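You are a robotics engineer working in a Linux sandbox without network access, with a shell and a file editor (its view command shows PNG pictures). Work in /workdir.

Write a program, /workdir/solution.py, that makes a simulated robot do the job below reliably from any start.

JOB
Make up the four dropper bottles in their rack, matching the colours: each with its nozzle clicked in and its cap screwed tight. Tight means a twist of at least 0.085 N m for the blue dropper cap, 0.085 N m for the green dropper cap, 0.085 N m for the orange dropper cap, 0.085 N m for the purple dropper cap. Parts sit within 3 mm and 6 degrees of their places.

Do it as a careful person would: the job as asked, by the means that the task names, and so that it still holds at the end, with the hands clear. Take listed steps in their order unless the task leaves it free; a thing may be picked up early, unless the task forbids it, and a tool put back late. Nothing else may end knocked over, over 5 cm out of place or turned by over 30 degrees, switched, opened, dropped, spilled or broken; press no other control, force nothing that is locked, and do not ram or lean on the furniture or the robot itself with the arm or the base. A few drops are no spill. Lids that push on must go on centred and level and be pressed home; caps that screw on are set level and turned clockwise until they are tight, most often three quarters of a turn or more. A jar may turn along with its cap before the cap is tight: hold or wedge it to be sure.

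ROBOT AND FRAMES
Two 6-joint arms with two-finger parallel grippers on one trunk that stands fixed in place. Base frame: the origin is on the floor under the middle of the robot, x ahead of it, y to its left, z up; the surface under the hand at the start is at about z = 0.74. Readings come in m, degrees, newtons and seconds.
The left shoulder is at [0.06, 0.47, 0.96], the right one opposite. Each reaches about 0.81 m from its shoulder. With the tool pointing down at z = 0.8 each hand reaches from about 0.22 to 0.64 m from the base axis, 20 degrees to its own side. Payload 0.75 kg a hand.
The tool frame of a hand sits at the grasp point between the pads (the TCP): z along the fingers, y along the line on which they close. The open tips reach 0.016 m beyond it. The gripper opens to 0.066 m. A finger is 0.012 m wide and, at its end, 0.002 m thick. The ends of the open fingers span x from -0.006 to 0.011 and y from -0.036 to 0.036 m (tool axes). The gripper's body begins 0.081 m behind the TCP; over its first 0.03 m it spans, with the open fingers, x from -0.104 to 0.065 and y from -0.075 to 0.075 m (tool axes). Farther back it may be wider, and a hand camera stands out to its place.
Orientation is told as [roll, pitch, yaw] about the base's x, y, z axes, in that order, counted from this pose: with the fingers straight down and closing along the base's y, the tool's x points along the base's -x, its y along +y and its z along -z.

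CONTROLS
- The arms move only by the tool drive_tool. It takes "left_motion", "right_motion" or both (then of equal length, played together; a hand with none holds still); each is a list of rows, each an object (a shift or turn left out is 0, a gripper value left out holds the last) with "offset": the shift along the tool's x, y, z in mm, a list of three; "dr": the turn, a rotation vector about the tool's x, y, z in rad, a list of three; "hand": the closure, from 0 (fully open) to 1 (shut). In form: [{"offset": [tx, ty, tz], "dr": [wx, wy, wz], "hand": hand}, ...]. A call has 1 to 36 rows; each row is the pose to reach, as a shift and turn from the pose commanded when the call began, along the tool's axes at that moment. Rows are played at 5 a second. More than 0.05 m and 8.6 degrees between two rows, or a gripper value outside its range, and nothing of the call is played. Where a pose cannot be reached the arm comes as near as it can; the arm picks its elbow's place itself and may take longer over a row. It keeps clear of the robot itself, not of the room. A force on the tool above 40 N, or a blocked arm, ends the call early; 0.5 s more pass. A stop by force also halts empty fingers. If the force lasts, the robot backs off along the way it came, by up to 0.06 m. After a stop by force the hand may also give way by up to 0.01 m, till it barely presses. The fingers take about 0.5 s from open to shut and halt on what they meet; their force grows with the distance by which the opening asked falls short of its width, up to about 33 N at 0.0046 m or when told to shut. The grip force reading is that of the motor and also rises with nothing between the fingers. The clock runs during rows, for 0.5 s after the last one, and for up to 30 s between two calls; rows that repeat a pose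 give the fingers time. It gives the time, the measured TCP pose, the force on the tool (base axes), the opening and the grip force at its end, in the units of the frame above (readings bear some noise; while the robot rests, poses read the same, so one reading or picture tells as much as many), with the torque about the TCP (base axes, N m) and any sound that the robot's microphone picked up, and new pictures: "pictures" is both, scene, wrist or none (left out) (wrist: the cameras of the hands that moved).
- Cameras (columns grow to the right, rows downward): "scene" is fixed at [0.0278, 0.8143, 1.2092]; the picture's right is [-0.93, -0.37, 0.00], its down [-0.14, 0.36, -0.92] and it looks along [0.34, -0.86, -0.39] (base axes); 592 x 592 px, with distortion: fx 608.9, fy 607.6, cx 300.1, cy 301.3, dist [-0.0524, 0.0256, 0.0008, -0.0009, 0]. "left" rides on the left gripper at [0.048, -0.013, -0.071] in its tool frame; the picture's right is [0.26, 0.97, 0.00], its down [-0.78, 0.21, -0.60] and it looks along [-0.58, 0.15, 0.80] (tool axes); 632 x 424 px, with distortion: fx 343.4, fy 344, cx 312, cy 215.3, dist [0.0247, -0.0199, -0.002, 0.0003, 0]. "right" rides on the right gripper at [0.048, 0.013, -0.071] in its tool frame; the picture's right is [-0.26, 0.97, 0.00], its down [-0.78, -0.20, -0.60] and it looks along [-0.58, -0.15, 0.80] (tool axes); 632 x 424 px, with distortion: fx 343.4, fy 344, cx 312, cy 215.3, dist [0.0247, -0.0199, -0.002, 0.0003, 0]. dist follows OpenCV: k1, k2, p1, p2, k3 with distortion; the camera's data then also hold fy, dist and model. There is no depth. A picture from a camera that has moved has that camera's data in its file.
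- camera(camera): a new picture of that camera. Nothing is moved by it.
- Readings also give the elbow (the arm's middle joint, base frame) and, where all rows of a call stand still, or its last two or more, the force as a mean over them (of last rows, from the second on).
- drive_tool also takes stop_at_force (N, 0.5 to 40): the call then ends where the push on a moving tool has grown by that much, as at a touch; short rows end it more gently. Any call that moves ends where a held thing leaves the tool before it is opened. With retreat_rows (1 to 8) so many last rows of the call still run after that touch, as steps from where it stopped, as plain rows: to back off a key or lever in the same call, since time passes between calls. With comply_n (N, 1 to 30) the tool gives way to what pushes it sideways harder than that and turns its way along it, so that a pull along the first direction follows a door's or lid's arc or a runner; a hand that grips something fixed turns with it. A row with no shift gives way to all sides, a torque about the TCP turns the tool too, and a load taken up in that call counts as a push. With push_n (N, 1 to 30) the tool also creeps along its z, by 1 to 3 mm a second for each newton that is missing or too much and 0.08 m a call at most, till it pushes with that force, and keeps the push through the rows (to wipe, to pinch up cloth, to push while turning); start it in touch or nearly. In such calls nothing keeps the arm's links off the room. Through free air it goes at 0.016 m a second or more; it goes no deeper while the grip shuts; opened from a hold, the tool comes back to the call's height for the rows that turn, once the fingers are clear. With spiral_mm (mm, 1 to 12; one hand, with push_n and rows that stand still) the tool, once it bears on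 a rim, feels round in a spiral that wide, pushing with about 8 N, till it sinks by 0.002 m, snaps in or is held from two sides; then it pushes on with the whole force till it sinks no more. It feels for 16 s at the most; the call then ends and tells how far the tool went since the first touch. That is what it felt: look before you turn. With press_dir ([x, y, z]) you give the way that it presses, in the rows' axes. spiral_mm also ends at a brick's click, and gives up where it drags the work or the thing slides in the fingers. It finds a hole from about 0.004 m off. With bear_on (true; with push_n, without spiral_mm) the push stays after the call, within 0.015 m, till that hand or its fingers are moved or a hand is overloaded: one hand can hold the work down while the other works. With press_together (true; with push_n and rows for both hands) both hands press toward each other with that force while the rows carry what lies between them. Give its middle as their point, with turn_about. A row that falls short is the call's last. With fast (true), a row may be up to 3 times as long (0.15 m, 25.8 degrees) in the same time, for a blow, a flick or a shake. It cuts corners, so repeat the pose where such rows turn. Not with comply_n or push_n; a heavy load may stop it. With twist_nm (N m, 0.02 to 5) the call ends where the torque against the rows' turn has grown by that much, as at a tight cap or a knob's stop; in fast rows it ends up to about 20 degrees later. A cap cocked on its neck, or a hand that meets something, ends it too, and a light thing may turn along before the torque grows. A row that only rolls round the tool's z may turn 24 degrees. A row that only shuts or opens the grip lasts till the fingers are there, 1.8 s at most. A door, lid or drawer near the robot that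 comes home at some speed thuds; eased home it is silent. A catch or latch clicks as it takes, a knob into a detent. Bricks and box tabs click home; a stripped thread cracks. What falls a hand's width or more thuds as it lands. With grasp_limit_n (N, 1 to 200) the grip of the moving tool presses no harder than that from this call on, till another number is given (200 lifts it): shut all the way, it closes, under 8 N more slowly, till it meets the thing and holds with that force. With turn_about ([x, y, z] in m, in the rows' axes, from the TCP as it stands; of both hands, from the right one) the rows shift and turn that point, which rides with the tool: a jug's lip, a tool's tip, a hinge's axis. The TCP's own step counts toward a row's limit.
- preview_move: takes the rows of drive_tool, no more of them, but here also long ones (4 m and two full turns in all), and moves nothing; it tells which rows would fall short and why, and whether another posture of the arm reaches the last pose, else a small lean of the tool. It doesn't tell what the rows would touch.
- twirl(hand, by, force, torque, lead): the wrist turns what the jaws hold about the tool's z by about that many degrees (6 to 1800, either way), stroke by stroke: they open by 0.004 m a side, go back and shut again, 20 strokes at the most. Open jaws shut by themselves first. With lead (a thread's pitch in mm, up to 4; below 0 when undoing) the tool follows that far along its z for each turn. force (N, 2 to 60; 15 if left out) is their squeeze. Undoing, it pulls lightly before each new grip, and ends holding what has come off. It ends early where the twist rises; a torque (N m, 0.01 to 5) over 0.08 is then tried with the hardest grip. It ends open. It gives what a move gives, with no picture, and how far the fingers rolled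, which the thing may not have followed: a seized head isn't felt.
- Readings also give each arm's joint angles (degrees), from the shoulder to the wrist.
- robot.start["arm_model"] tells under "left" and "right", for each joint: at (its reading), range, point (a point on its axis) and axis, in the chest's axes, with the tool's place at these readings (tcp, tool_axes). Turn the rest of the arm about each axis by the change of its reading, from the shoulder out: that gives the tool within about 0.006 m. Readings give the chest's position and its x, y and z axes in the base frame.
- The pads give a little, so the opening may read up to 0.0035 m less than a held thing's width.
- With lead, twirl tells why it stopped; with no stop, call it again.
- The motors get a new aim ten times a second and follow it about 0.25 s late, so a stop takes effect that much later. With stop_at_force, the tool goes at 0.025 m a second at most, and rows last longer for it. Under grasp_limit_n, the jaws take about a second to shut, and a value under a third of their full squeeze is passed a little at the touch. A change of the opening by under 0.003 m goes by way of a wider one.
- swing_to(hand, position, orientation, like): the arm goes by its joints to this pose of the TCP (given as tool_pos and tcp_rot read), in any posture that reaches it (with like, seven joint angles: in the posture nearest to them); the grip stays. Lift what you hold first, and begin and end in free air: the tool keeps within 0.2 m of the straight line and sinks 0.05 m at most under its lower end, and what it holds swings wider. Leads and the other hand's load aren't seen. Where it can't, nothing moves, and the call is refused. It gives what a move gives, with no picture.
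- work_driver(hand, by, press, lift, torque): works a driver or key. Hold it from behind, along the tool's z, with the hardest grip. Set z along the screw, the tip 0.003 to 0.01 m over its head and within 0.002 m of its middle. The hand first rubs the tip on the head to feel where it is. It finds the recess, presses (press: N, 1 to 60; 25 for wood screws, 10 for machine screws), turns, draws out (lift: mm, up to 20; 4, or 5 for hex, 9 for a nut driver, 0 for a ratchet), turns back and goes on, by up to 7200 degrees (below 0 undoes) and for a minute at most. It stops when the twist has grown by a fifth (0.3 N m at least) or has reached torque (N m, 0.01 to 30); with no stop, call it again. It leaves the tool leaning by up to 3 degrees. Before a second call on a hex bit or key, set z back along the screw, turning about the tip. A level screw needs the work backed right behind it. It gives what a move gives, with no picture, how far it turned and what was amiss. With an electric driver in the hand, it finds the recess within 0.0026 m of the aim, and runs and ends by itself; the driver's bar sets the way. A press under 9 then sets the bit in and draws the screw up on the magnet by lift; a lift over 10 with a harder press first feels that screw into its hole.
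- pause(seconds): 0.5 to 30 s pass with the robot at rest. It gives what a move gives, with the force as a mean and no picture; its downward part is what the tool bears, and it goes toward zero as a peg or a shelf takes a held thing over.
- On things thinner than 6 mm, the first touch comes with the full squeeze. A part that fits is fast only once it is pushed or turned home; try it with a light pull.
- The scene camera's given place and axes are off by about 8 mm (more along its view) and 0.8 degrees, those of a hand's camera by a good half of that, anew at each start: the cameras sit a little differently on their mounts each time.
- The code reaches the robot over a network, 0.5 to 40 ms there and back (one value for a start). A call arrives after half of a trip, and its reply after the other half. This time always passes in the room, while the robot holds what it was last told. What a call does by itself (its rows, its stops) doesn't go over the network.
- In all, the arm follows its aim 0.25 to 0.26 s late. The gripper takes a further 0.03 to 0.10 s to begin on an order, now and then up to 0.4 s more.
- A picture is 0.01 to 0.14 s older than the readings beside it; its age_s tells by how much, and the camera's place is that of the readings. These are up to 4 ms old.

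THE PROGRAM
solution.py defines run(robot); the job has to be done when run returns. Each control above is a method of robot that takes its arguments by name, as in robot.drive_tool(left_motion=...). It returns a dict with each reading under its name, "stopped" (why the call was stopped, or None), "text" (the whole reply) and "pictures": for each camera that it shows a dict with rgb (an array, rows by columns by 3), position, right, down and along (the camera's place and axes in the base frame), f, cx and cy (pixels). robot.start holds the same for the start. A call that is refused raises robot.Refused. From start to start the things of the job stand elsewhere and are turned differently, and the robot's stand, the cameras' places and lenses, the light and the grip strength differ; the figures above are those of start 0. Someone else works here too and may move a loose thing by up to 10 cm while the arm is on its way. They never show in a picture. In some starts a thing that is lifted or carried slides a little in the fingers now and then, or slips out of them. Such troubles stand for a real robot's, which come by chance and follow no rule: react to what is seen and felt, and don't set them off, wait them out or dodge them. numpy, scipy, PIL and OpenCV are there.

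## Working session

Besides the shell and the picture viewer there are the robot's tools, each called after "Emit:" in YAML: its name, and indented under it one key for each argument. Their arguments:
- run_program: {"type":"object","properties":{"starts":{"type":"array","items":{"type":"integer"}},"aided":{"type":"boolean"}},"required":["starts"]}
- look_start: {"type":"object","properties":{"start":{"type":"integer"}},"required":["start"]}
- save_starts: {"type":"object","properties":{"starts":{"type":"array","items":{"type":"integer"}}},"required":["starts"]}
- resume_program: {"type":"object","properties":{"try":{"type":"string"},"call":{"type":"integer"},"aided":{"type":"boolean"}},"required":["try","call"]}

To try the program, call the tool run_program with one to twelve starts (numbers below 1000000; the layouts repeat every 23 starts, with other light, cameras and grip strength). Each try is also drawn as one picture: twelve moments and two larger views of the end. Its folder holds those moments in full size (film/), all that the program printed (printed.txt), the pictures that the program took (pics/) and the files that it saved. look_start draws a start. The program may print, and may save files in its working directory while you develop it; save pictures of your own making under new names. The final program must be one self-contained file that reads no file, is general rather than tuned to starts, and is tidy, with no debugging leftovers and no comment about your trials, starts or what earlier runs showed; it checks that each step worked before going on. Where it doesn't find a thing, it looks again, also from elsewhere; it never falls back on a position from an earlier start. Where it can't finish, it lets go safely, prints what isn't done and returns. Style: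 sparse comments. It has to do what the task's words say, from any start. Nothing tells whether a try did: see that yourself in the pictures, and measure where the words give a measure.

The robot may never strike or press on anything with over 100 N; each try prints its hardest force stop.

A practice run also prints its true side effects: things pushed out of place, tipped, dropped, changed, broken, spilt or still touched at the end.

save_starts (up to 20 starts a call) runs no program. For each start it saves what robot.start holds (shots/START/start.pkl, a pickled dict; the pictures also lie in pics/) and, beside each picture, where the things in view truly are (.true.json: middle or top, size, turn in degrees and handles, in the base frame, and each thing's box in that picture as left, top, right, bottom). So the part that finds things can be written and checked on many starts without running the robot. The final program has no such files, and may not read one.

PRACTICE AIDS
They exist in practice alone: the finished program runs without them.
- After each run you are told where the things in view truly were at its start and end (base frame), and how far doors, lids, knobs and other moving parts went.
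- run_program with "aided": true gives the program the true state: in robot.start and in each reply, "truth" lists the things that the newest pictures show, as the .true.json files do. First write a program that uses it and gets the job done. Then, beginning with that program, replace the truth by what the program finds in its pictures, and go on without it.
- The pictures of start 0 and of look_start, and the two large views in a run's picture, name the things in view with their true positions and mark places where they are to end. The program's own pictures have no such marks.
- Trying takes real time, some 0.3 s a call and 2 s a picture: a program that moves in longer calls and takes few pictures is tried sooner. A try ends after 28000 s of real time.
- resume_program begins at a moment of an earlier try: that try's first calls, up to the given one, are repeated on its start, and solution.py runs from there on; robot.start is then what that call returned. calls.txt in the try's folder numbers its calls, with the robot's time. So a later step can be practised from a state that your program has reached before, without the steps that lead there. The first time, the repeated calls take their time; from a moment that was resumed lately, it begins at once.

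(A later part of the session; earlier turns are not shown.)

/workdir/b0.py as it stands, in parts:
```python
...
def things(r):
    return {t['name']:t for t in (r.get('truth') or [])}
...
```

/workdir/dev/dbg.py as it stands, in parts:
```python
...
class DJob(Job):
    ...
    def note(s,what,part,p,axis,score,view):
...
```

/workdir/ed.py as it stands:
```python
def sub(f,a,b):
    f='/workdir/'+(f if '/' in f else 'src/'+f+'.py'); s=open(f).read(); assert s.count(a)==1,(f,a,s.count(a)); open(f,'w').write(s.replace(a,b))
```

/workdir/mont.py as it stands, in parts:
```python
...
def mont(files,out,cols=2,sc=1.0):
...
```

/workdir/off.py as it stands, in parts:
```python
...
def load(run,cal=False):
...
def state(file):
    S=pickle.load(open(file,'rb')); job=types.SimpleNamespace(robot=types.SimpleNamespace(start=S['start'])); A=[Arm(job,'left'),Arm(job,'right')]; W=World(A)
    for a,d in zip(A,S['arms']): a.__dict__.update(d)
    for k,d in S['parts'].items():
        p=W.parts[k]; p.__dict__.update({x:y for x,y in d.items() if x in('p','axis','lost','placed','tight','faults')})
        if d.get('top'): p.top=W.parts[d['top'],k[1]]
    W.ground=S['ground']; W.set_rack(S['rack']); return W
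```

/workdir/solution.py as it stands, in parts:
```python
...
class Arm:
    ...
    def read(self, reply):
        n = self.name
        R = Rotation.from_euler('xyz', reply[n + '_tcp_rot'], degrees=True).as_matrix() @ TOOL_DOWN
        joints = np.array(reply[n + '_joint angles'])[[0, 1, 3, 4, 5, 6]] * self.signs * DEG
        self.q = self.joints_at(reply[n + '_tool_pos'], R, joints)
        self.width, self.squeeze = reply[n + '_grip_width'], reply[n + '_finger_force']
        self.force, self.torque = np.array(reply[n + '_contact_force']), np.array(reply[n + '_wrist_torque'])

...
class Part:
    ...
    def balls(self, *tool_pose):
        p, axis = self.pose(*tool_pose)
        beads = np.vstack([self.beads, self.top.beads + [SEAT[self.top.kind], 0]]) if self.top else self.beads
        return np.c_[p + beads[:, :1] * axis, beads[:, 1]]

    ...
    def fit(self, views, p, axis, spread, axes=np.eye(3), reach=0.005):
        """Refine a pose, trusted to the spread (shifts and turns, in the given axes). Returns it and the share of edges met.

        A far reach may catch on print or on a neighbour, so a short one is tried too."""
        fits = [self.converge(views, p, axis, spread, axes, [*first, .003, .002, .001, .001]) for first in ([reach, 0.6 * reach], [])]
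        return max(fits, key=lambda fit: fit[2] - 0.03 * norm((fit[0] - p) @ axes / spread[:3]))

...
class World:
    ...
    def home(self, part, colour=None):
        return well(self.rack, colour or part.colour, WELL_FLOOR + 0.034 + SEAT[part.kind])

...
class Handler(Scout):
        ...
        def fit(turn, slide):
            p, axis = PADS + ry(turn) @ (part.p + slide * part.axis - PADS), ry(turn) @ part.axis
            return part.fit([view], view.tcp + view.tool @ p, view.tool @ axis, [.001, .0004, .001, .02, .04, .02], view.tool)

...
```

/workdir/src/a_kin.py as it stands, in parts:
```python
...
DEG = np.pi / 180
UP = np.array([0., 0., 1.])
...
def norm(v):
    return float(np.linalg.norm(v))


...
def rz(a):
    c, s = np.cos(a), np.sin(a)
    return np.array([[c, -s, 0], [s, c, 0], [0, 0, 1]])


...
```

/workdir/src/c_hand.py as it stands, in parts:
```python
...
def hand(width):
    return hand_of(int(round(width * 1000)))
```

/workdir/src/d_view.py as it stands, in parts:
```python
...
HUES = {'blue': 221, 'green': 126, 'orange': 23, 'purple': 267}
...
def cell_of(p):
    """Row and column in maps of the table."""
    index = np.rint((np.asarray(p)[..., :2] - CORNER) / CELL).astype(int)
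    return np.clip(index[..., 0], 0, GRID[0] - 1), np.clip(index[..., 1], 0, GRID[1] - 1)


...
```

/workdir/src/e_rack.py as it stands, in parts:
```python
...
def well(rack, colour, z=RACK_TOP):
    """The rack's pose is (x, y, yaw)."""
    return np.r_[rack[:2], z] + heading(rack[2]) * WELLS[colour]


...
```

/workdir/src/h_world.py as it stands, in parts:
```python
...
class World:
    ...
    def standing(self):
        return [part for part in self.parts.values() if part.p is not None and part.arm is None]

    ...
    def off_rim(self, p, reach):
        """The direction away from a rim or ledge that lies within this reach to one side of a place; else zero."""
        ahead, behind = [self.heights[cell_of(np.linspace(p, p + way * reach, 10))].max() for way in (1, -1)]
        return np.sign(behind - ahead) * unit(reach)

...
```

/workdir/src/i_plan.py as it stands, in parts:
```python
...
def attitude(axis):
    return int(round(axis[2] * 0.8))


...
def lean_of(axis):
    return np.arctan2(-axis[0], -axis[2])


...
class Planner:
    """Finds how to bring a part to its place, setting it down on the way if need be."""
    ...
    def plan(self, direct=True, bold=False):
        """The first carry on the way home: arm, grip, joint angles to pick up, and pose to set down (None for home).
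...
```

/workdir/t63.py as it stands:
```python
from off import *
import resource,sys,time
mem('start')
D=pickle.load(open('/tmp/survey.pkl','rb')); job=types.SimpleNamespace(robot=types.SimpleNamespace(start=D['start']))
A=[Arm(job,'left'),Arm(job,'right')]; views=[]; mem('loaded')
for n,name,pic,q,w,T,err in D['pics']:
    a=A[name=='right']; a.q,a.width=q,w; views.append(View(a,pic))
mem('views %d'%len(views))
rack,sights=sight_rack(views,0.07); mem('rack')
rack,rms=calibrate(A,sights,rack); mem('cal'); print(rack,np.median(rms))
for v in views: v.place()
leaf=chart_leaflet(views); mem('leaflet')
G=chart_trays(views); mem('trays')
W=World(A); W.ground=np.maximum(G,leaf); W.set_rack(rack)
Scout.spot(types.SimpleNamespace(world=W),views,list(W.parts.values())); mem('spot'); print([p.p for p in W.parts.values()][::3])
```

View /workdir/v/m.png

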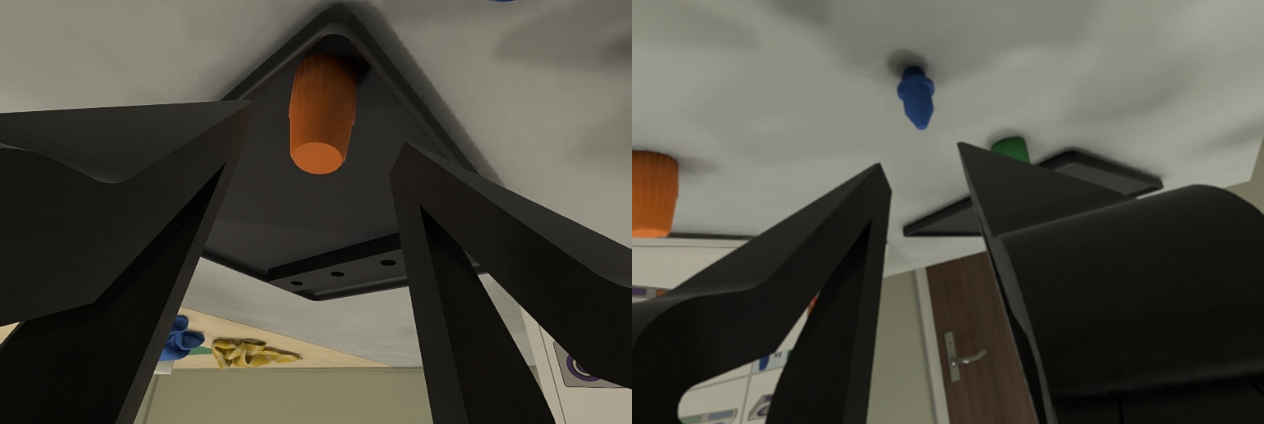

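```bash
cd /workdir && python - <<'E'
from ed import sub
sub('k_work', '''            p = p + 0.005 * self.world.off_rim(pose[0], R[:, 1] * (arm.width / 2 + 0.006))
''', '''            p = p + 0.005 * self.world.off_rim(pose[0], R[:, 1] * (arm.width / 2 + 0.006))
        elif part.kind == 'cap':
            p = p + min(0.005, self.world.over_rim(p + hand(arm.width).skin @ R.T)) * UP
''')
sub('h_world', '''    def in_sight(self, arm, q, points):
''', '''    def over_rim(self, points):
        """How far these points must rise to pass over rims and ledges."""
        return max(0, (self.heights[cell_of(points)] + 0.002 - points[:, 2]).max())

    def in_sight(self, arm, q, points):
''')
E
cat > t74.py <<'E'
from off import *
import sys
for run in sorted(glob.glob('runs/04[37]*')):
    fs=sorted(glob.glob(run+'/n*.pkl'),key=lambda f:int(f.split('/n')[-1][:-4]))
    if not fs: continue
    W=state(fs[0]); out=[]
    for part in W.standing():
        if part.kind=='cap' and attitude(part.axis)==1:
            pl=Planner(W,part).plan()
            if pl:
                arm,grip,q,pose=pl; p,R=arm.pose(q); out.append('%s lean %.0f up %.1f'%(part.colour[0],lean_of(grip.axis)/DEG,1e3*W.over_rim(p+hand(0.038).skin@R.T)))
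    print(run,out,flush=True)
E
python t74.py; cat fin.py
```

```text
runs/043_start70 ['b lean 24 up 0.0', 'g lean 0 up 0.0', 'o lean 12 up 0.0', 'p lean 29 up 0.0']
runs/043_start71 ['b lean 0 up 0.0', 'g lean 45 up 0.0', 'o lean 24 up 0.0', 'p lean 12 up 0.0']
runs/043_start73 ['b lean 6 up 0.0', 'g lean 6 up 0.0', 'o lean 24 up 0.0', 'p lean 24 up 0.9']
runs/043_start75 ['b lean 6 up 0.0', 'g lean 0 up 0.0', 'o lean 0 up 0.0', 'p lean 0 up 0.0']
runs/043_start77 ['b lean 6 up 0.0', 'g lean 29 up 0.0', 'o lean 35 up 0.0', 'p lean 24 up 0.0']
runs/043_start79 ['b lean 29 up 0.0', 'g lean 29 up 0.0', 'o lean 29 up 0.0', 'p lean 29 up 0.0']
runs/043_start82 ['b lean 24 up 0.0', 'g lean 18 up 0.0', 'o lean 24 up 5.4', 'p lean 24 up 0.0']
runs/043_start86 ['g lean 35 up 0.0', 'o lean 35 up 0.0', 'p lean 24 up 0.0']
runs/043_start89 ['g lean 6 up 0.0', 'o lean 18 up 0.0', 'p lean 0 up 0.0']
runs/047_start101 ['b lean 18 up 0.0', 'g lean 0 up 0.0', 'o lean 24 up 0.0', 'p lean 0 up 3.5']
runs/047_start104 ['b lean 0 up 0.0', 'g lean 35 up 0.0', 'o lean 0 up 0.0', 'p lean 0 up 3.4']
runs/047_start105 ['b lean 24 up 0.0', 'g lean 18 up 0.0', 'o lean 24 up 5.4', 'p lean 24 up 0.0']
runs/047_start112 ['g lean 6 up 0.0', 'o lean 18 up 0.0', 'p lean 0 up 0.0']
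runs/047_start92 ['b lean 0 up 0.0', 'g lean 24 up 0.0', 'o lean 18 up 0.0', 'p lean 24 up 0.0']
runs/047_start96 ['b lean 6 up 0.0', 'g lean 6 up 0.0', 'o lean 24 up 0.0', 'p lean 24 up 0.9']
import glob,re,ast
s=''.join(open(f).read() for f in sorted(glob.glob('/workdir/src/*.py')))
s=s.replace('''
    def note(self, *what):
        pass
''','')
s=''.join(l for l in s.splitlines(True) if 'self.note(' not in l)
s=s.replace("rack, self.rms = calibrate","rack = calibrate").replace("return rack + x[:3] * 0.01, rms","return rack + x[:3] * 0.01").replace(" Returns that pose and each view's miss."," Returns that pose.")
s=re.sub(r'\n{4,}','\n\n\n',s); ast.parse(s); open('/workdir/solution.py','w').write(s); print(len(s.splitlines()),'lines')
```

```bash
cd /workdir && cat > t75.py <<'E'
from off import *
import sys
np.set_printoptions(precision=1,suppress=True,linewidth=200)
for run in sorted(glob.glob('runs/04[37]*')):
    try: D=pickle.load(open(run+'/data.pkl','rb'))
    except Exception: continue
    T=D['T']; r=T['dropper rack']; rack=np.r_[r['centre'][:2],r['yaw']*DEG]
    print(run,np.array([norm((np.array(T[c+' bottle']['centre'])-well(rack,c))[:2])*1e3 for c in HUES]),[T[c+' bottle']['tilt'] for c in HUES],np.array([(T[c+' cap']['centre'][2]-T[c+' bottle']['centre'][2])*1e3 for c in HUES]),[T[c+' cap']['tilt'] for c in HUES])
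print(r); print(T['blue bottle'])
E
python t75.py
```

```text
runs/043_start70 [1.6 2.5 1.5 2.6] [0, 0, 0, 0] [40. 40. 40. 40.] [0, 0, 0, 0]
runs/043_start71 [2.2 2.7 2.3 3.5] [0, 0, 0, 0] [40. 40. 40. 40.] [0, 0, 0, 0]
runs/043_start73 [2.  1.  1.4 1.4] [0, 0, 0, 0] [40. 40. 40. 40.] [0, 0, 0, 0]
runs/043_start75 [1.6 2.5 1.5 1.5] [0, 0, 0, 0] [40. 40. 40. 40.] [0, 0, 0, 0]
runs/043_start77 [2.4 1.6 1.6 1.6] [0, 0, 0, 0] [40. 40. 40. 40.] [0, 0, 0, 0]
runs/043_start79 [2.8 2.3 2.7 2.2] [0, 0, 0, 0] [40. 40. 40. 40.] [0, 0, 0, 0]
runs/043_start86 [2.6 2.5 2.5 1.6] [0, 0, 0, 0] [40. 40. 40. 40.] [0, 0, 0, 0]
runs/043_start89 [2.2 2.  2.  1.4] [0, 0, 0, 0] [41. 40. 40. 40.] [0, 0, 0, 0]
runs/047_start101 [1.6 2.6 1.5 1.6] [0, 0, 0, 0] [40. 40. 40. 40.] [0, 0, 0, 0]
runs/047_start104 [2.4 1.5 2.1 1.6] [0, 0, 0, 0] [40. 40. 40. 40.] [0, 0, 0, 0]
runs/047_start105 [1.2 1.  2.1 1.4] [0, 0, 0, 0] [40. 40. 40. 40.] [0, 0, 0, 0]
runs/047_start112 [2. 1. 1. 1.] [0, 0, 0, 0] [40. 41. 41. 40.] [0, 0, 0, 0]
runs/047_start92 [2.  2.  2.2 1.4] [0, 0, 0, 0] [40. 40. 41. 40.] [0, 0, 0, 0]
runs/047_start96 [1.4 2.2 1.4 1.4] [0, 0, 0, 0] [40. 40. 40. 40.] [0, 0, 0, 0]
{'name': 'dropper rack', 'centre': [0.463, 0.049, 0.751], 'size': [0.236, 0.064, 0.022], 'yaw': -90.0, 'tilt': 0, 'foot_top_z': [0.74, 0.762]}
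{'name': 'blue dropper bottle', 'centre': [0.464, 0.137, 0.78], 'size': [0.03, 0.03, 0.068], 'yaw': -73.0, 'tilt': 0, 'foot_top_z': [0.746, 0.814]}
```

```bash
cd /workdir && cat > t76.py <<'E'
from off import *
import sys
np.set_printoptions(precision=1,suppress=True,linewidth=200)
for run in sorted(glob.glob('runs/04[37]*')):
    try: D=pickle.load(open(run+'/data.pkl','rb'))
    except Exception: continue
    T=D['T']; r=T['dropper rack']; rack=np.r_[r['centre'][:2],r['yaw']*DEG]
    print(run,r['centre'],r['yaw'],*[((np.array(T[c+' bottle']['centre'])-well(rack,c))@rz(rack[2]))[:2]*1e3 for c in HUES])
E
python t76.py; ls runs/043_start71/film; ls shots | head -30; grep -n -i "well" shots/4/*/*.true.json shots/4/*.json 2>/dev/null | head
```

```text
runs/043_start70 [0.416, 0.095, 0.751] 167.0 [0.4 1.6] [-0.3  2.5] [-0.6  1.4] [-0.4  2.6]
runs/043_start71 [0.512, 0.009, 0.751] -127.0 [0.2 2.2] [0.8 2.5] [0.6 2.3] [0.6 3.4]
runs/043_start73 [0.463, 0.049, 0.751] -90.0 [0. 2.] [0. 1.] [-1.  1.] [-1.  1.]
runs/043_start75 [0.431, -0.17, 0.751] -177.0 [-0.   1.6] [0.1 2.5] [0.1 1.5] [0.2 1.4]
runs/043_start77 [0.472, 0.088, 0.751] -101.0 [-0.1  2.4] [-0.8  1.3] [-0.8  1.4] [-0.7  1.5]
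runs/043_start79 [0.487, 0.0, 0.751] -39.0 [-0.2  2.8] [0.1 2.3] [-0.3  2.7] [-0.   2.2]
runs/043_start86 [0.498, 0.066, 0.751] -93.0 [0.8 2.5] [-0.2  2.5] [-0.1  2.5] [0.  1.6]
runs/043_start89 [0.493, -0.061, 0.751] 178.0 [-1.1  1.9] [-0.1  2. ] [-0.1  2. ] [-1.  1.]
runs/047_start101 [0.296, 0.122, 0.751] 85.0 [0.5 1.5] [0.7 2.5] [-0.   1.5] [0.2 1.6]
runs/047_start104 [0.315, 0.246, 0.751] -74.0 [-0.8  2.3] [-0.8  1.3] [-1.5  1.5] [-1.6  0.5]
runs/047_start105 [0.459, 0.17, 0.751] -98.0 [-1.   0.8] [-0.4  0.9] [-0.   2.1] [0.7 1.2]
runs/047_start112 [0.495, -0.062, 0.751] 178.0 [-0.1  2. ] [-0.1  1. ] [-0.  1.] [0. 1.]
runs/047_start92 [0.437, 0.019, 0.751] -90.0 [0. 2.] [0. 2.] [1. 2.] [1. 1.]
runs/047_start96 [0.463, 0.049, 0.751] -90.0 [-1.  1.] [-1.  2.] [-1.  1.] [-1.  1.]
00_0s.png
01_49s.png
02_95s.png
03_184s.png
04_286s.png
05_440s.png
06_671s.png
07_830s.png
08_1021s.png
09_1257s.png
10_1545s.png
11_1874s.png
0
1
10
11
12
13
14
15
16
17
18
19
2
20
21
22
23
24
25
26
27
28
29
3
4
5
6
7
8
9
```

```bash
cd /workdir && python fin.py && python - <<'E'
import ast,re,collections
s=open('solution.py').read(); t=ast.parse(s)
names=collections.Counter(re.findall(r'[A-Za-z_]\w*',s))
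for n in ast.walk(t):
    if isinstance(n,(ast.FunctionDef,ast.ClassDef)) and names[n.name]<2: print('unused def',n.name)
    if isinstance(n,ast.Name) and isinstance(n.ctx,ast.Store) and names[n.id]<2: print('unused',n.id,n.lineno)
    if isinstance(n,ast.Attribute) and isinstance(n.ctx,ast.Store) and names[n.attr]<2: print('unused attr',n.attr,n.lineno)
    if isinstance(n,ast.FunctionDef):
        st={x.id for x in ast.walk(n) if isinstance(x,ast.Name) and isinstance(x.ctx,ast.Store)}|{a.arg for a in n.args.args}
        ld={x.id for x in ast.walk(n) if isinstance(x,ast.Name) and isinstance(x.ctx,ast.Load)}
        if st-ld-{'_','self'}: print(n.name,st-ld-{'_'})
print(max(map(len,s.splitlines())),sum(len(l)>140 for l in s.splitlines()))
E
grep -n '#' solution.py | cut -c1-170; head -5 solution.py
```

```text
1868 lines
sight_bottle {'axis'}
unused def seat_bottle
unused def seat_nozzle
unused def seat_cap
twist {'stroke'}
unused attr squeeze 175
155 3
122:# For each joint: sag and friction, each as a fixed angle and an angle per metre of lever.
127:# The share of its friction that a joint shows in very small steps.
384:        skin = [np.linspace([x, -h, .016], [x, h, .016], 9) for x in (-.005, .005)]  # What the tips sweep as they shut.
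669:# Convex pieces of each part as (height over its base, radius) in mm.
674:# Height of a fitted part's middle over that of its bottle.
950:# The robot's own deck, as a height map.
1078:# Angles between the fingers and the part's axis, for carries from and to standing (1), lying (0) or upside down (-1).
1081:# The table leaves no room for more lean than this; a part that is set down a little askew rights itself.
1104:    if handle == 'nozzle':  # The lower corner of the fingertips keeps just off the collar, or off the table.
1245:# Inward azimuth, radius, height, tilt and spin of the tool.
1249:# Height over its home at which a part stands on the rim that it has to pass, and at which it rests once past it.
1251:# How far off the middle it still gets past that rim.
1611:# The roll joint's give in N m per radian; its torque (of which friction takes up to 0.05 N m) that is enough, and plenty.
1751:        depth = 0.005 if model is bottle else 0.0004  # From the side, things in the room behind may pass for the label's edges.
import collections
import contextlib
import functools
import itertools
```

```bash
cd /workdir && python - <<'E'
from ed import sub
sub('b_arm', "self.width, self.squeeze = reply[n + '_grip_width'], reply[n + '_finger_force']", "self.width = reply[n + '_grip_width']")
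sub('k_work', "        for stroke in range(9):\n", "        for _ in range(9):\n")
sub('k_work', """        p, axis, score = bottle.fit([view], np.r_[bottle.p[:2], home[2]], UP, [.005, .005, .0012, .01, .01, .01])
        self.note('home', bottle, p, axis, score, view)
""", """        p, _, score = bottle.fit([view], np.r_[bottle.p[:2], home[2]], UP, [.005, .005, .0012, .01, .01, .01])
        self.note('home', bottle, p, UP, score, view)
""")
sub('a_kin', "import collections\n", '''"""Makes up four dropper bottles in their rack.

Both hand cameras survey the table, and the rack's coloured rings calibrate arms and cameras. Bottles, nozzles and caps are then
carried to their places, measured in the fingers and felt in. Last, each bottle goes to the other hand while its cap is tightened.
"""
import collections
''')
E
python fin.py && awk 'length>140{print FILENAME": "FNR": "$0}' solution.py; grep -n "squeeze" dev/dbg.py; cp solution.py old/final_a.py
```

```text
1873 lines
solution.py: 771:         others = np.vstack([np.zeros(4)] + [balls for part, balls in view.things.items() if part is not self and norm(balls[0, :3] - p) < 0.12])
solution.py: 989:         bottle.p, bottle.axis, bottle.arm, bottle.top, bottle.placed = self.home(bottle), UP, None, self.parts['nozzle', bottle.colour], True
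solution.py: 1043:             gaps = [np.maximum(low - self.heights[cells], np.minimum(low - self.cores[cells], 0.0032)), own[:, 2] - own[:, 3] - self.heights[cell_of(own)],
```

```bash
cd /workdir && python - <<'E'
from ed import sub
sub('f_part', """        others = np.vstack([np.zeros(4)] + [balls for part, balls in view.things.items() if part is not self and norm(balls[0, :3] - p) < 0.12])
""", """        near = [balls for part, balls in view.things.items() if part is not self and norm(balls[0, :3] - p) < 0.12]
        others = np.vstack([np.zeros(4)] + near)
""")
sub('h_world', """        bottle.p, bottle.axis, bottle.arm, bottle.top, bottle.placed = self.home(bottle), UP, None, self.parts['nozzle', bottle.colour], True
""", """        bottle.p, bottle.axis, bottle.arm, bottle.placed = self.home(bottle), UP, None, True
        bottle.top = self.parts['nozzle', bottle.colour]
""")
sub('h_world', """            gaps = [np.maximum(low - self.heights[cells], np.minimum(low - self.cores[cells], 0.0032)), own[:, 2] - own[:, 3] - self.heights[cell_of(own)],
""", """            gaps = [np.maximum(low - self.heights[cells], np.minimum(low - self.cores[cells], 0.0032)),
                    own[:, 2] - own[:, 3] - self.heights[cell_of(own)],
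""")
E
python fin.py && python -c "import solution" && python t63.py | tail -3; cp solution.py old/final_a.py
```

```text
1876 lines
trays now 339 peak 365 cpu 9
spot now 340 peak 365 cpu 12
[array([0.42, 0.48, 0.78]), array([0.66, 0.39, 0.77]), array([ 0.29, -0.33,  0.75]), array([ 0.29, -0.09,  0.76])]
```

Emit:
run_program:
  starts: [1203,2417,3310,4150,5077,6121]
  aided: false

```text
start 1203: the program ran to its end; ended at 1240 s after 1134 calls; force stops 0; side effects: none; picture: runs/048_start1203/film.png
truly, at the start (base frame, m): dropper rack middle [0.414, 0.062, 0.751], turned -40.0 degrees; blue dropper bottle middle [0.357, 0.235, 0.774], turned 56.0 degrees; green dropper bottle middle [0.423, 0.258, 0.774], turned -82.0 degrees; orange dropper bottle middle [0.573, 0.161, 0.774], turned 19.0 degrees; purple dropper bottle middle [0.603, 0.231, 0.774], turned 176.0 degrees; blue dropper cap middle [0.477, -0.164, 0.762], turned -56.0 degrees; green dropper nozzle middle [0.502, -0.079, 0.756], turned -118.0 degrees; green dropper cap middle [0.567, 0.031, 0.758], turned 34.0 degrees; orange dropper nozzle middle [0.559, 0.103, 0.752], turned -62.0 degrees; orange dropper cap middle [0.509, -0.33, 0.758], turned 102.0 degrees; purple dropper nozzle middle [0.303, -0.067, 0.752], turned 69.0 degrees; purple dropper cap middle [0.314, -0.22, 0.758], turned 56.0 degrees; job tray middle [0.481, -0.168, 0.748], turned -90.0 degrees; job tray middle [0.474, 0.447, 0.746], turned -77.0 degrees; leaflet middle [0.733, 0.093, 0.873], turned -91.0 degrees
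truly, at the end (base frame, m): dropper rack middle [0.414, 0.061, 0.751], turned -40.0 degrees; blue dropper bottle middle [0.349, 0.119, 0.78], turned -90.0 degrees; green dropper bottle middle [0.393, 0.082, 0.78], turned -173.0 degrees; orange dropper bottle middle [0.437, 0.045, 0.78], turned -88.0 degrees; purple dropper bottle middle [0.482, 0.006, 0.78], turned 50.0 degrees; blue dropper cap middle [0.349, 0.119, 0.82], turned 139.0 degrees; green dropper cap middle [0.393, 0.082, 0.82], turned -169.0 degrees; orange dropper cap middle [0.437, 0.045, 0.82], turned 4.0 degrees; purple dropper cap middle [0.482, 0.006, 0.82], turned 20.0 degrees; job tray middle [0.474, 0.447, 0.746], turned -77.0 degrees
All four bottles are made up.

start 2417: the program ran to its end; ended at 1405 s after 1283 calls; force stops 0; side effects: none; picture: runs/048_start2417/film.png
truly, at the start (base frame, m): dropper rack middle [0.511, 0.009, 0.751], turned -126.0 degrees; blue dropper bottle middle [0.314, 0.121, 0.774], turned 147.0 degrees; green dropper bottle middle [0.503, 0.158, 0.774], turned 167.0 degrees; orange dropper bottle middle [0.317, 0.258, 0.774], turned -159.0 degrees; purple dropper bottle middle [0.607, 0.349, 0.774], turned -128.0 degrees; blue dropper nozzle middle [0.343, -0.333, 0.752], turned 164.0 degrees; blue dropper cap middle [0.348, -0.244, 0.758], turned -131.0 degrees; green dropper nozzle middle [0.462, -0.411, 0.752], turned -96.0 degrees; green dropper cap middle [0.478, -0.294, 0.762], turned -119.0 degrees; orange dropper nozzle middle [0.335, -0.039, 0.752], turned 178.0 degrees; orange dropper cap middle [0.517, -0.303, 0.762], turned -83.0 degrees; purple dropper nozzle middle [0.549, -0.436, 0.752], turned -74.0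 degrees; purple dropper cap middle [0.583, -0.271, 0.762], turned -59.0 degrees; job tray middle [0.505, -0.267, 0.748], turned -93.0 degrees; job tray middle [0.475, 0.297, 0.746], turned -90.0 degrees; leaflet middle [0.738, -0.001, 0.873], turned -87.0 degrees
truly, at the end (base frame, m): dropper rack middle [0.511, 0.009, 0.751], turned -126.0 degrees; blue dropper bottle middle [0.565, 0.078, 0.78], turned -100.0 degrees; green dropper bottle middle [0.53, 0.031, 0.78], turned -57.0 degrees; orange dropper bottle middle [0.496, -0.016, 0.78], turned -59.0 degrees; purple dropper bottle middle [0.461, -0.062, 0.78], turned 110.0 degrees; blue dropper cap middle [0.565, 0.078, 0.82], turned 40.0 degrees; green dropper cap middle [0.53, 0.031, 0.82], turned -9.0 degrees; orange dropper cap middle [0.496, -0.016, 0.82], turned 126.0 degrees; purple dropper cap middle [0.461, -0.062, 0.82], turned 139.0 degrees
All four bottles are made up.

start 3310: the program ran to its end; ended at 1354 s after 1247 calls; force stops 0; side effects: none; picture: runs/048_start3310/film.png
truly, at the start (base frame, m): dropper rack middle [0.46, -0.03, 0.751], turned -84.0 degrees; blue dropper bottle middle [0.546, 0.051, 0.774], turned 37.0 degrees; green dropper bottle middle [0.446, 0.255, 0.778], turned -13.0 degrees; orange dropper bottle middle [0.321, 0.09, 0.774], turned -130.0 degrees; purple dropper bottle middle [0.57, 0.11, 0.774], turned -175.0 degrees; blue dropper nozzle middle [0.549, -0.39, 0.75], turned -74.0 degrees; blue dropper cap middle [0.407, -0.359, 0.762], turned 25.0 degrees; green dropper nozzle middle [0.324, -0.143, 0.752], turned 177.0 degrees; green dropper cap middle [0.323, -0.302, 0.758], turned -151.0 degrees; orange dropper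 nozzle middle [0.48, -0.176, 0.752], turned 177.0 degrees; orange dropper cap middle [0.343, -0.371, 0.758], turned -156.0 degrees; purple dropper nozzle middle [0.31, -0.196, 0.752], turned -5.0 degrees; purple dropper cap middle [0.335, -0.072, 0.758], turned 174.0 degrees; job tray middle [0.475, -0.323, 0.748], turned -90.0 degrees; job tray middle [0.408, 0.248, 0.746], turned -94.0 degrees; leaflet middle [0.74, -0.074, 0.873], turned -87.0 degrees
truly, at the end (base frame, m): dropper rack middle [0.459, -0.031, 0.751], turned -84.0 degrees; blue dropper bottle middle [0.452, 0.056, 0.78], turned -49.0 degrees; green dropper bottle middle [0.459, -0.001, 0.78], turned -127.0 degrees; orange dropper bottle middle [0.464, -0.059, 0.78], turned 112.0 degrees; purple dropper bottle middle [0.471, -0.117, 0.78], turned 27.0 degrees; blue dropper cap middle [0.452, 0.056, 0.82], turned -90.0 degrees; green dropper cap middle [0.459, -0.001, 0.821], turned -86.0 degrees; orange dropper cap middle [0.464, -0.059, 0.82], turned -111.0 degrees; purple dropper cap middle [0.471, -0.117, 0.82], turned -53.0 degrees; job tray middle [0.474, -0.323, 0.748], turned -90.0 degrees
All four bottles are made up.

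start 4150: the program ran to its end; ended at 1363 s after 1254 calls; force stops 0; side effects: none; picture: runs/048_start4150/film.png
truly, at the start (base frame, m): dropper rack middle [0.486, 0.0, 0.751], turned -40.0 degrees; blue dropper bottle middle [0.31, 0.056, 0.774], turned -50.0 degrees; green dropper bottle middle [0.609, 0.304, 0.774], turned -71.0 degrees; orange dropper bottle middle [0.396, 0.194, 0.774], turned -109.0 degrees; purple dropper bottle middle [0.457, 0.172, 0.774], turned 129.0 degrees; blue dropper nozzle middle [0.601, -0.309, 0.752], turned 12.0 degrees; blue dropper cap middle [0.558, -0.157, 0.762], turned 48.0 degrees; green dropper nozzle middle [0.596, -0.125, 0.752], turned 3.0 degrees; green dropper cap middle [0.344, -0.155, 0.758], turned 18.0 degrees; orange dropper nozzle middle [0.587, 0.13, 0.752], turned -32.0 degrees; orange dropper cap middle [0.536, -0.362, 0.758], turned 42.0 degrees; purple dropper nozzle middle [0.671, -0.305, 0.752], turned 112.0 degrees; purple dropper cap middle [0.408, -0.235, 0.762], turned 91.0 degrees; job tray middle [0.427, 0.371, 0.746], turned -73.0 degrees; job tray middle [0.475, -0.223, 0.748], turned -90.0 degrees
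truly, at the end (base frame, m): dropper rack middle [0.487, 0.001, 0.751], turned -39.0 degrees; blue dropper bottle middle [0.421, 0.057, 0.78], turned 116.0 degrees; green dropper bottle middle [0.466, 0.02, 0.78], turned 0.0 degrees; orange dropper bottle middle [0.511, -0.016, 0.78], turned -85.0 degrees; purple dropper bottle middle [0.556, -0.052, 0.78], turned -24.0 degrees; blue dropper cap middle [0.421, 0.057, 0.82], turned 178.0 degrees; green dropper cap middle [0.466, 0.02, 0.82], turned -105.0 degrees; orange dropper cap middle [0.511, -0.016, 0.821], turned 121.0 degrees; purple dropper cap middle [0.556, -0.052, 0.82], turned 13.0 degrees; job tray middle [0.427, 0.371, 0.746], turned -73.0 degrees
All four bottles are made up.

start 5077: the program ran to its end; ended at 1378 s after 1260 calls; force stops 0; side effects: none; picture: runs/048_start5077/film.png
truly, at the start (base frame, m): dropper rack middle [0.498, 0.066, 0.751], turned -93.0 degrees; blue dropper bottle middle [0.345, 0.363, 0.778], turned 95.0 degrees; green dropper bottle middle [0.604, 0.316, 0.774], turned 24.0 degrees; orange dropper bottle middle [0.582, 0.199, 0.774], turned 26.0 degrees; purple dropper bottle middle [0.422, 0.349, 0.778], turned 42.0 degrees; blue dropper nozzle middle [0.568, 0.013, 0.752], turned -175.0 degrees; blue dropper cap middle [0.304, -0.308, 0.758], turned -34.0 degrees; green dropper nozzle middle [0.422, 0.003, 0.752], turned 156.0 degrees; green dropper cap middle [0.572, -0.033, 0.758], turned 140.0 degrees; orange dropper nozzle middle [0.333, -0.212, 0.752], turned -69.0 degrees; orange dropper cap middle [0.391, -0.256, 0.762], turned 61.0 degrees; purple dropper nozzle middle [0.459, -0.375, 0.752], turned 109.0 degrees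; purple dropper cap middle [0.421, 0.053, 0.758], turned -129.0 degrees; job tray middle [0.475, -0.223, 0.748], turned -90.0 degrees; job tray middle [0.432, 0.37, 0.746], turned -85.0 degrees
truly, at the end (base frame, m): dropper rack middle [0.498, 0.066, 0.751], turned -93.0 degrees; blue dropper bottle middle [0.505, 0.153, 0.78], turned -75.0 degrees; green dropper bottle middle [0.502, 0.095, 0.78], turned -152.0 degrees; orange dropper bottle middle [0.498, 0.037, 0.78], turned -99.0 degrees; purple dropper bottle middle [0.495, -0.021, 0.78], turned 155.0 degrees; blue dropper cap middle [0.505, 0.153, 0.82], turned 98.0 degrees; green dropper cap middle [0.502, 0.095, 0.82], turned -71.0 degrees; orange dropper cap middle [0.498, 0.037, 0.82], turned -91.0 degrees; purple dropper cap middle [0.495, -0.021, 0.82], turned 57.0 degrees; job tray middle [0.431, 0.37, 0.746], turned -85.0 degrees
All four bottles are made up.

start 6121: the program ran to its end; ended at 2283 s after 2099 calls; force stops 0; side effects: none; picture: runs/048_start6121/film.png
truly, at the start (base frame, m): dropper rack middle [0.567, 0.083, 0.751], turned -62.0 degrees; blue dropper bottle middle [0.449, 0.2, 0.774], turned 176.0 degrees; green dropper bottle middle [0.356, 0.044, 0.774], turned 169.0 degrees; orange dropper bottle middle [0.653, 0.407, 0.774], turned 121.0 degrees; purple dropper bottle middle [0.429, 0.435, 0.778], turned 151.0 degrees; blue dropper nozzle middle [0.522, -0.331, 0.752], turned -97.0 degrees; blue dropper cap middle [0.394, -0.175, 0.758], turned 158.0 degrees; green dropper nozzle middle [0.461, -0.374, 0.752], turned 129.0 degrees; green dropper cap middle [0.51, -0.388, 0.758], turned -90.0 degrees; orange dropper nozzle middle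 [0.457, -0.241, 0.756], turned -101.0 degrees; orange dropper cap middle [0.43, 0.086, 0.758], turned -24.0 degrees; purple dropper nozzle middle [0.654, -0.209, 0.752], turned 138.0 degrees; purple dropper cap middle [0.606, -0.18, 0.762], turned -94.0 degrees; job tray middle [0.525, -0.223, 0.748], turned -90.0 degrees
truly, at the end (base frame, m): dropper rack middle [0.567, 0.083, 0.751], turned -62.0 degrees; blue dropper bottle middle [0.528, 0.162, 0.78], turned 45.0 degrees; green dropper bottle middle [0.554, 0.11, 0.78], turned -91.0 degrees; orange dropper bottle middle [0.583, 0.059, 0.78], turned -58.0 degrees; purple dropper bottle middle [0.609, 0.008, 0.78], turned -25.0 degrees; blue dropper cap middle [0.528, 0.162, 0.82], turned -17.0 degrees; green dropper cap middle [0.554, 0.11, 0.82], turned -56.0 degrees; orange dropper cap middle [0.583, 0.059, 0.821], turned 98.0 degrees; purple dropper cap middle [0.609, 0.008, 0.82], turned -114.0 degrees; job tray middle [0.489, 0.384, 0.746], turned -99.0 degrees
Trying again: the green bottle is not seen in the other hand.
Trying again: the green bottle is not in the fingers.
Trying again: the left arm stopped: stopped in row 2 (left hand): the held thing left the tool; the commanded pose is now the measured one.
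Trying again: the left arm stopped: stopped in row 2 (left hand): the held thing left the tool; the commanded pose is now the measured one.
All four bottles are made up.
```

View /workdir/runs/048_start6121/film.png

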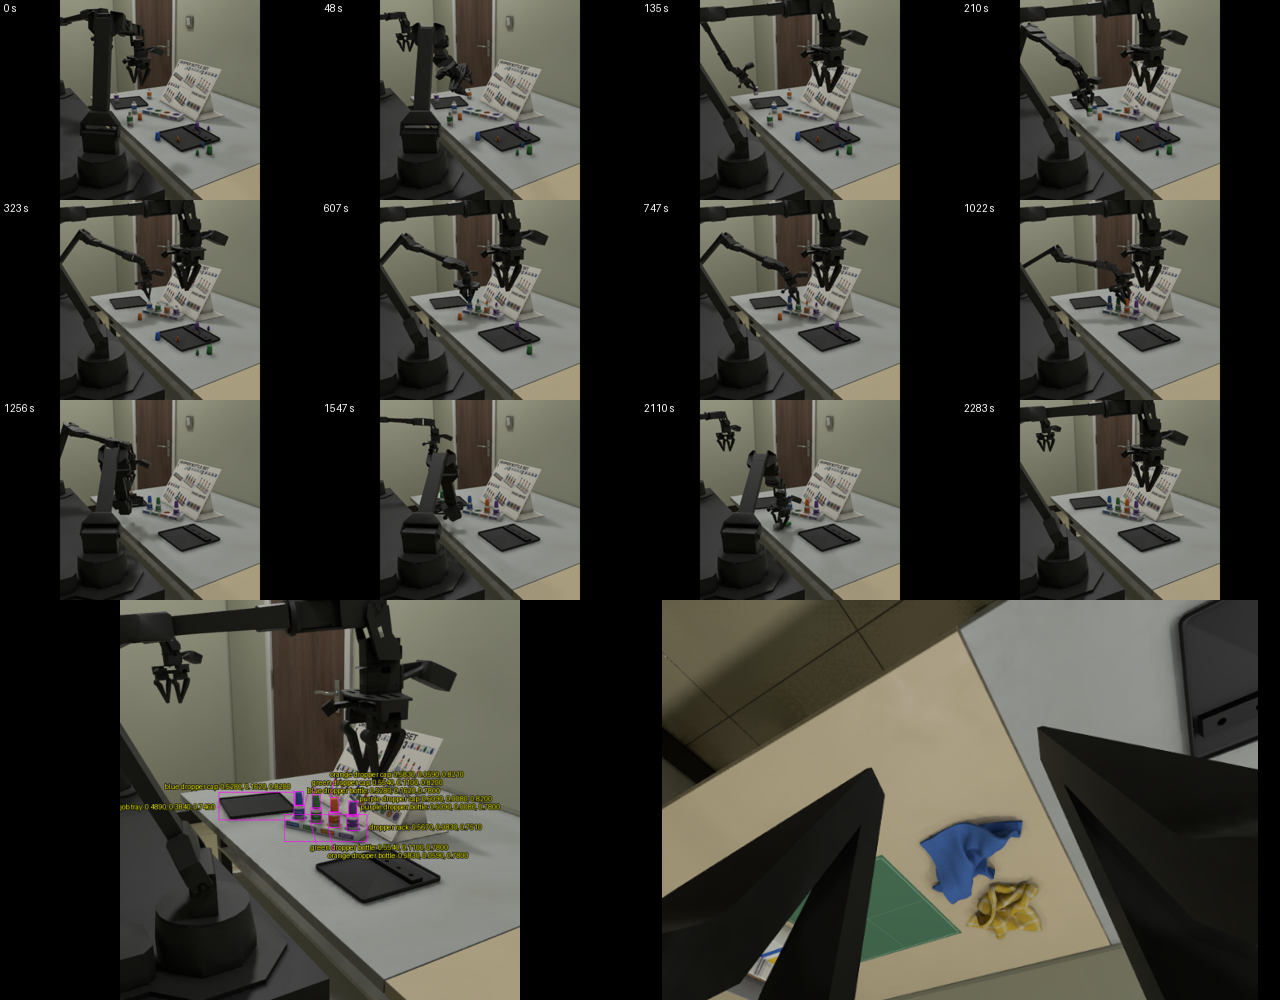

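```bash
cd /workdir; ls runs/048_start6121; ls runs/048_start6121/pics | grep png | tr '\n' ' '; grep -v -E '(drive_tool|swing_to|pause|camera)$' runs/048_start6121/calls.txt | head -20; cat runs/048_start6121/printed.txt
```

```text
calls.txt
film
film.png
pics
printed.txt
solution.py
000_left.png 000_right.png 000_scene.png 008_left.png 011_left.png 015_left.png 018_left.png 022_left.png 025_left.png 028_left.png 033_right.png 036_right.png 040_right.png 043_right.png 047_right.png 050_right.png 053_right.png 059_right.png 063_right.png 066_right.png 070_right.png 073_right.png 077_right.png 080_right.png 084_right.png 087_right.png 094_left.png 100_left.png 1035_left.png 1041_right.png 1053_right.png 105_left.png 1063_left.png 1079_right.png 108_left.png 1128_right.png 113_left.png 1149_right.png 1172_right.png 1179_left.png 117_left.png 1189_left.png 1197_right.png 1211_left.png 122_left.png 1248_left.png 1262_left.png 126_left.png 1281_left.png 1285_left.png 1296_left.png 1303_right.png 130_left.png 1316_left.png 1324_right.png 1330_right.png 1347_left.png 1351_left.png 1355_left.png 1359_left.png 1365_right.png 1377_right.png 138_left.png 1393_left.png 1409_left.png 1425_left.png 1433_left.png 1440_right.png 1454_left.png 1495_right.png 1501_right.png 1520_left.png 1524_left.png 1527_left.png 1531_left.png 1535_left.png 153_left.png 1547_left.png 1554_right.png 1569_left.png 1616_left.png 1635_left.png 1651_left.png 1657_right.png 1671_right.png 1693_left.png 1708_left.png 1731_left.png 1739_left.png 1746_right.png 1759_left.png 1787_right.png 1793_right.png 1817_left.png 1822_left.png 1825_left.png 1829_left.png 1835_right.png 1845_right.png 1865_left.png 187_left.png 1881_left.png 1897_left.png 1910_left.png 1918_right.png 192_left.png 1930_left.png 1956_right.png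 1962_right.png 1982_left.png 1986_left.png 1989_left.png 1993_left.png 1999_right.png 2011_right.png 2026_left.png 2049_left.png 204_left.png 2068_left.png 2078_left.png 2085_right.png 2098_left.png 2115_left.png 2134_left.png 2155_left.png 2159_left.png 2163_left.png 2167_left.png 2170_left.png 223_left.png 228_left.png 241_left.png 264_left.png 269_left.png 283_left.png 303_left.png 310_right.png 323_right.png 346_left.png 357_left.png 374_left.png 381_right.png 395_right.png 414_left.png 429_left.png 451_left.png 457_right.png 468_right.png 484_left.png 495_left.png 511_left.png 517_right.png 528_right.png 546_right.png 551_right.png 559_right.png 578_left.png 589_left.png 648_left.png 654_right.png 663_right.png 679_left.png 695_left.png 786_left.png 792_right.png 803_right.png 818_right.png 827_right.png 931_right.png 937_left.png 946_left.png Trying again: the green bottle is not seen in the other hand.
Trying again: the green bottle is not in the fingers.
Trying again: the left arm stopped: stopped in row 2 (left hand): the held thing left the tool; the commanded pose is now the measured one.
Trying again: the left arm stopped: stopped in row 2 (left hand): the held thing left the tool; the commanded pose is now the measured one.
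All four bottles are made up.
```

```bash
cd /workdir && cat > pp.py <<'E'
import sys,glob,cv2
from mont import mont
run=glob.glob('runs/%s*'%sys.argv[1])[0]; a,b=map(int,sys.argv[2].split('-')); ims=[]
for f in sorted(glob.glob(run+'/pics/*.png'),key=lambda f:int(f.split('/')[-1].split('_')[0])):
    n=int(f.split('/')[-1].split('_')[0])
    if a<=n<=b:
        im=cv2.imread(f); im=((im/255.)**.75*255).astype('uint8'); cv2.putText(im,f.split('/')[-1][:-4],(5,30),0,1,(0,255,0),2); ims.append(im)
mont(ims,'v/m.png',4 if len(ims)>9 else 3,0.6 if len(ims)>9 else .8)
E
python pp.py 048_start6121 1281-1535
```

```text
(no output)
```

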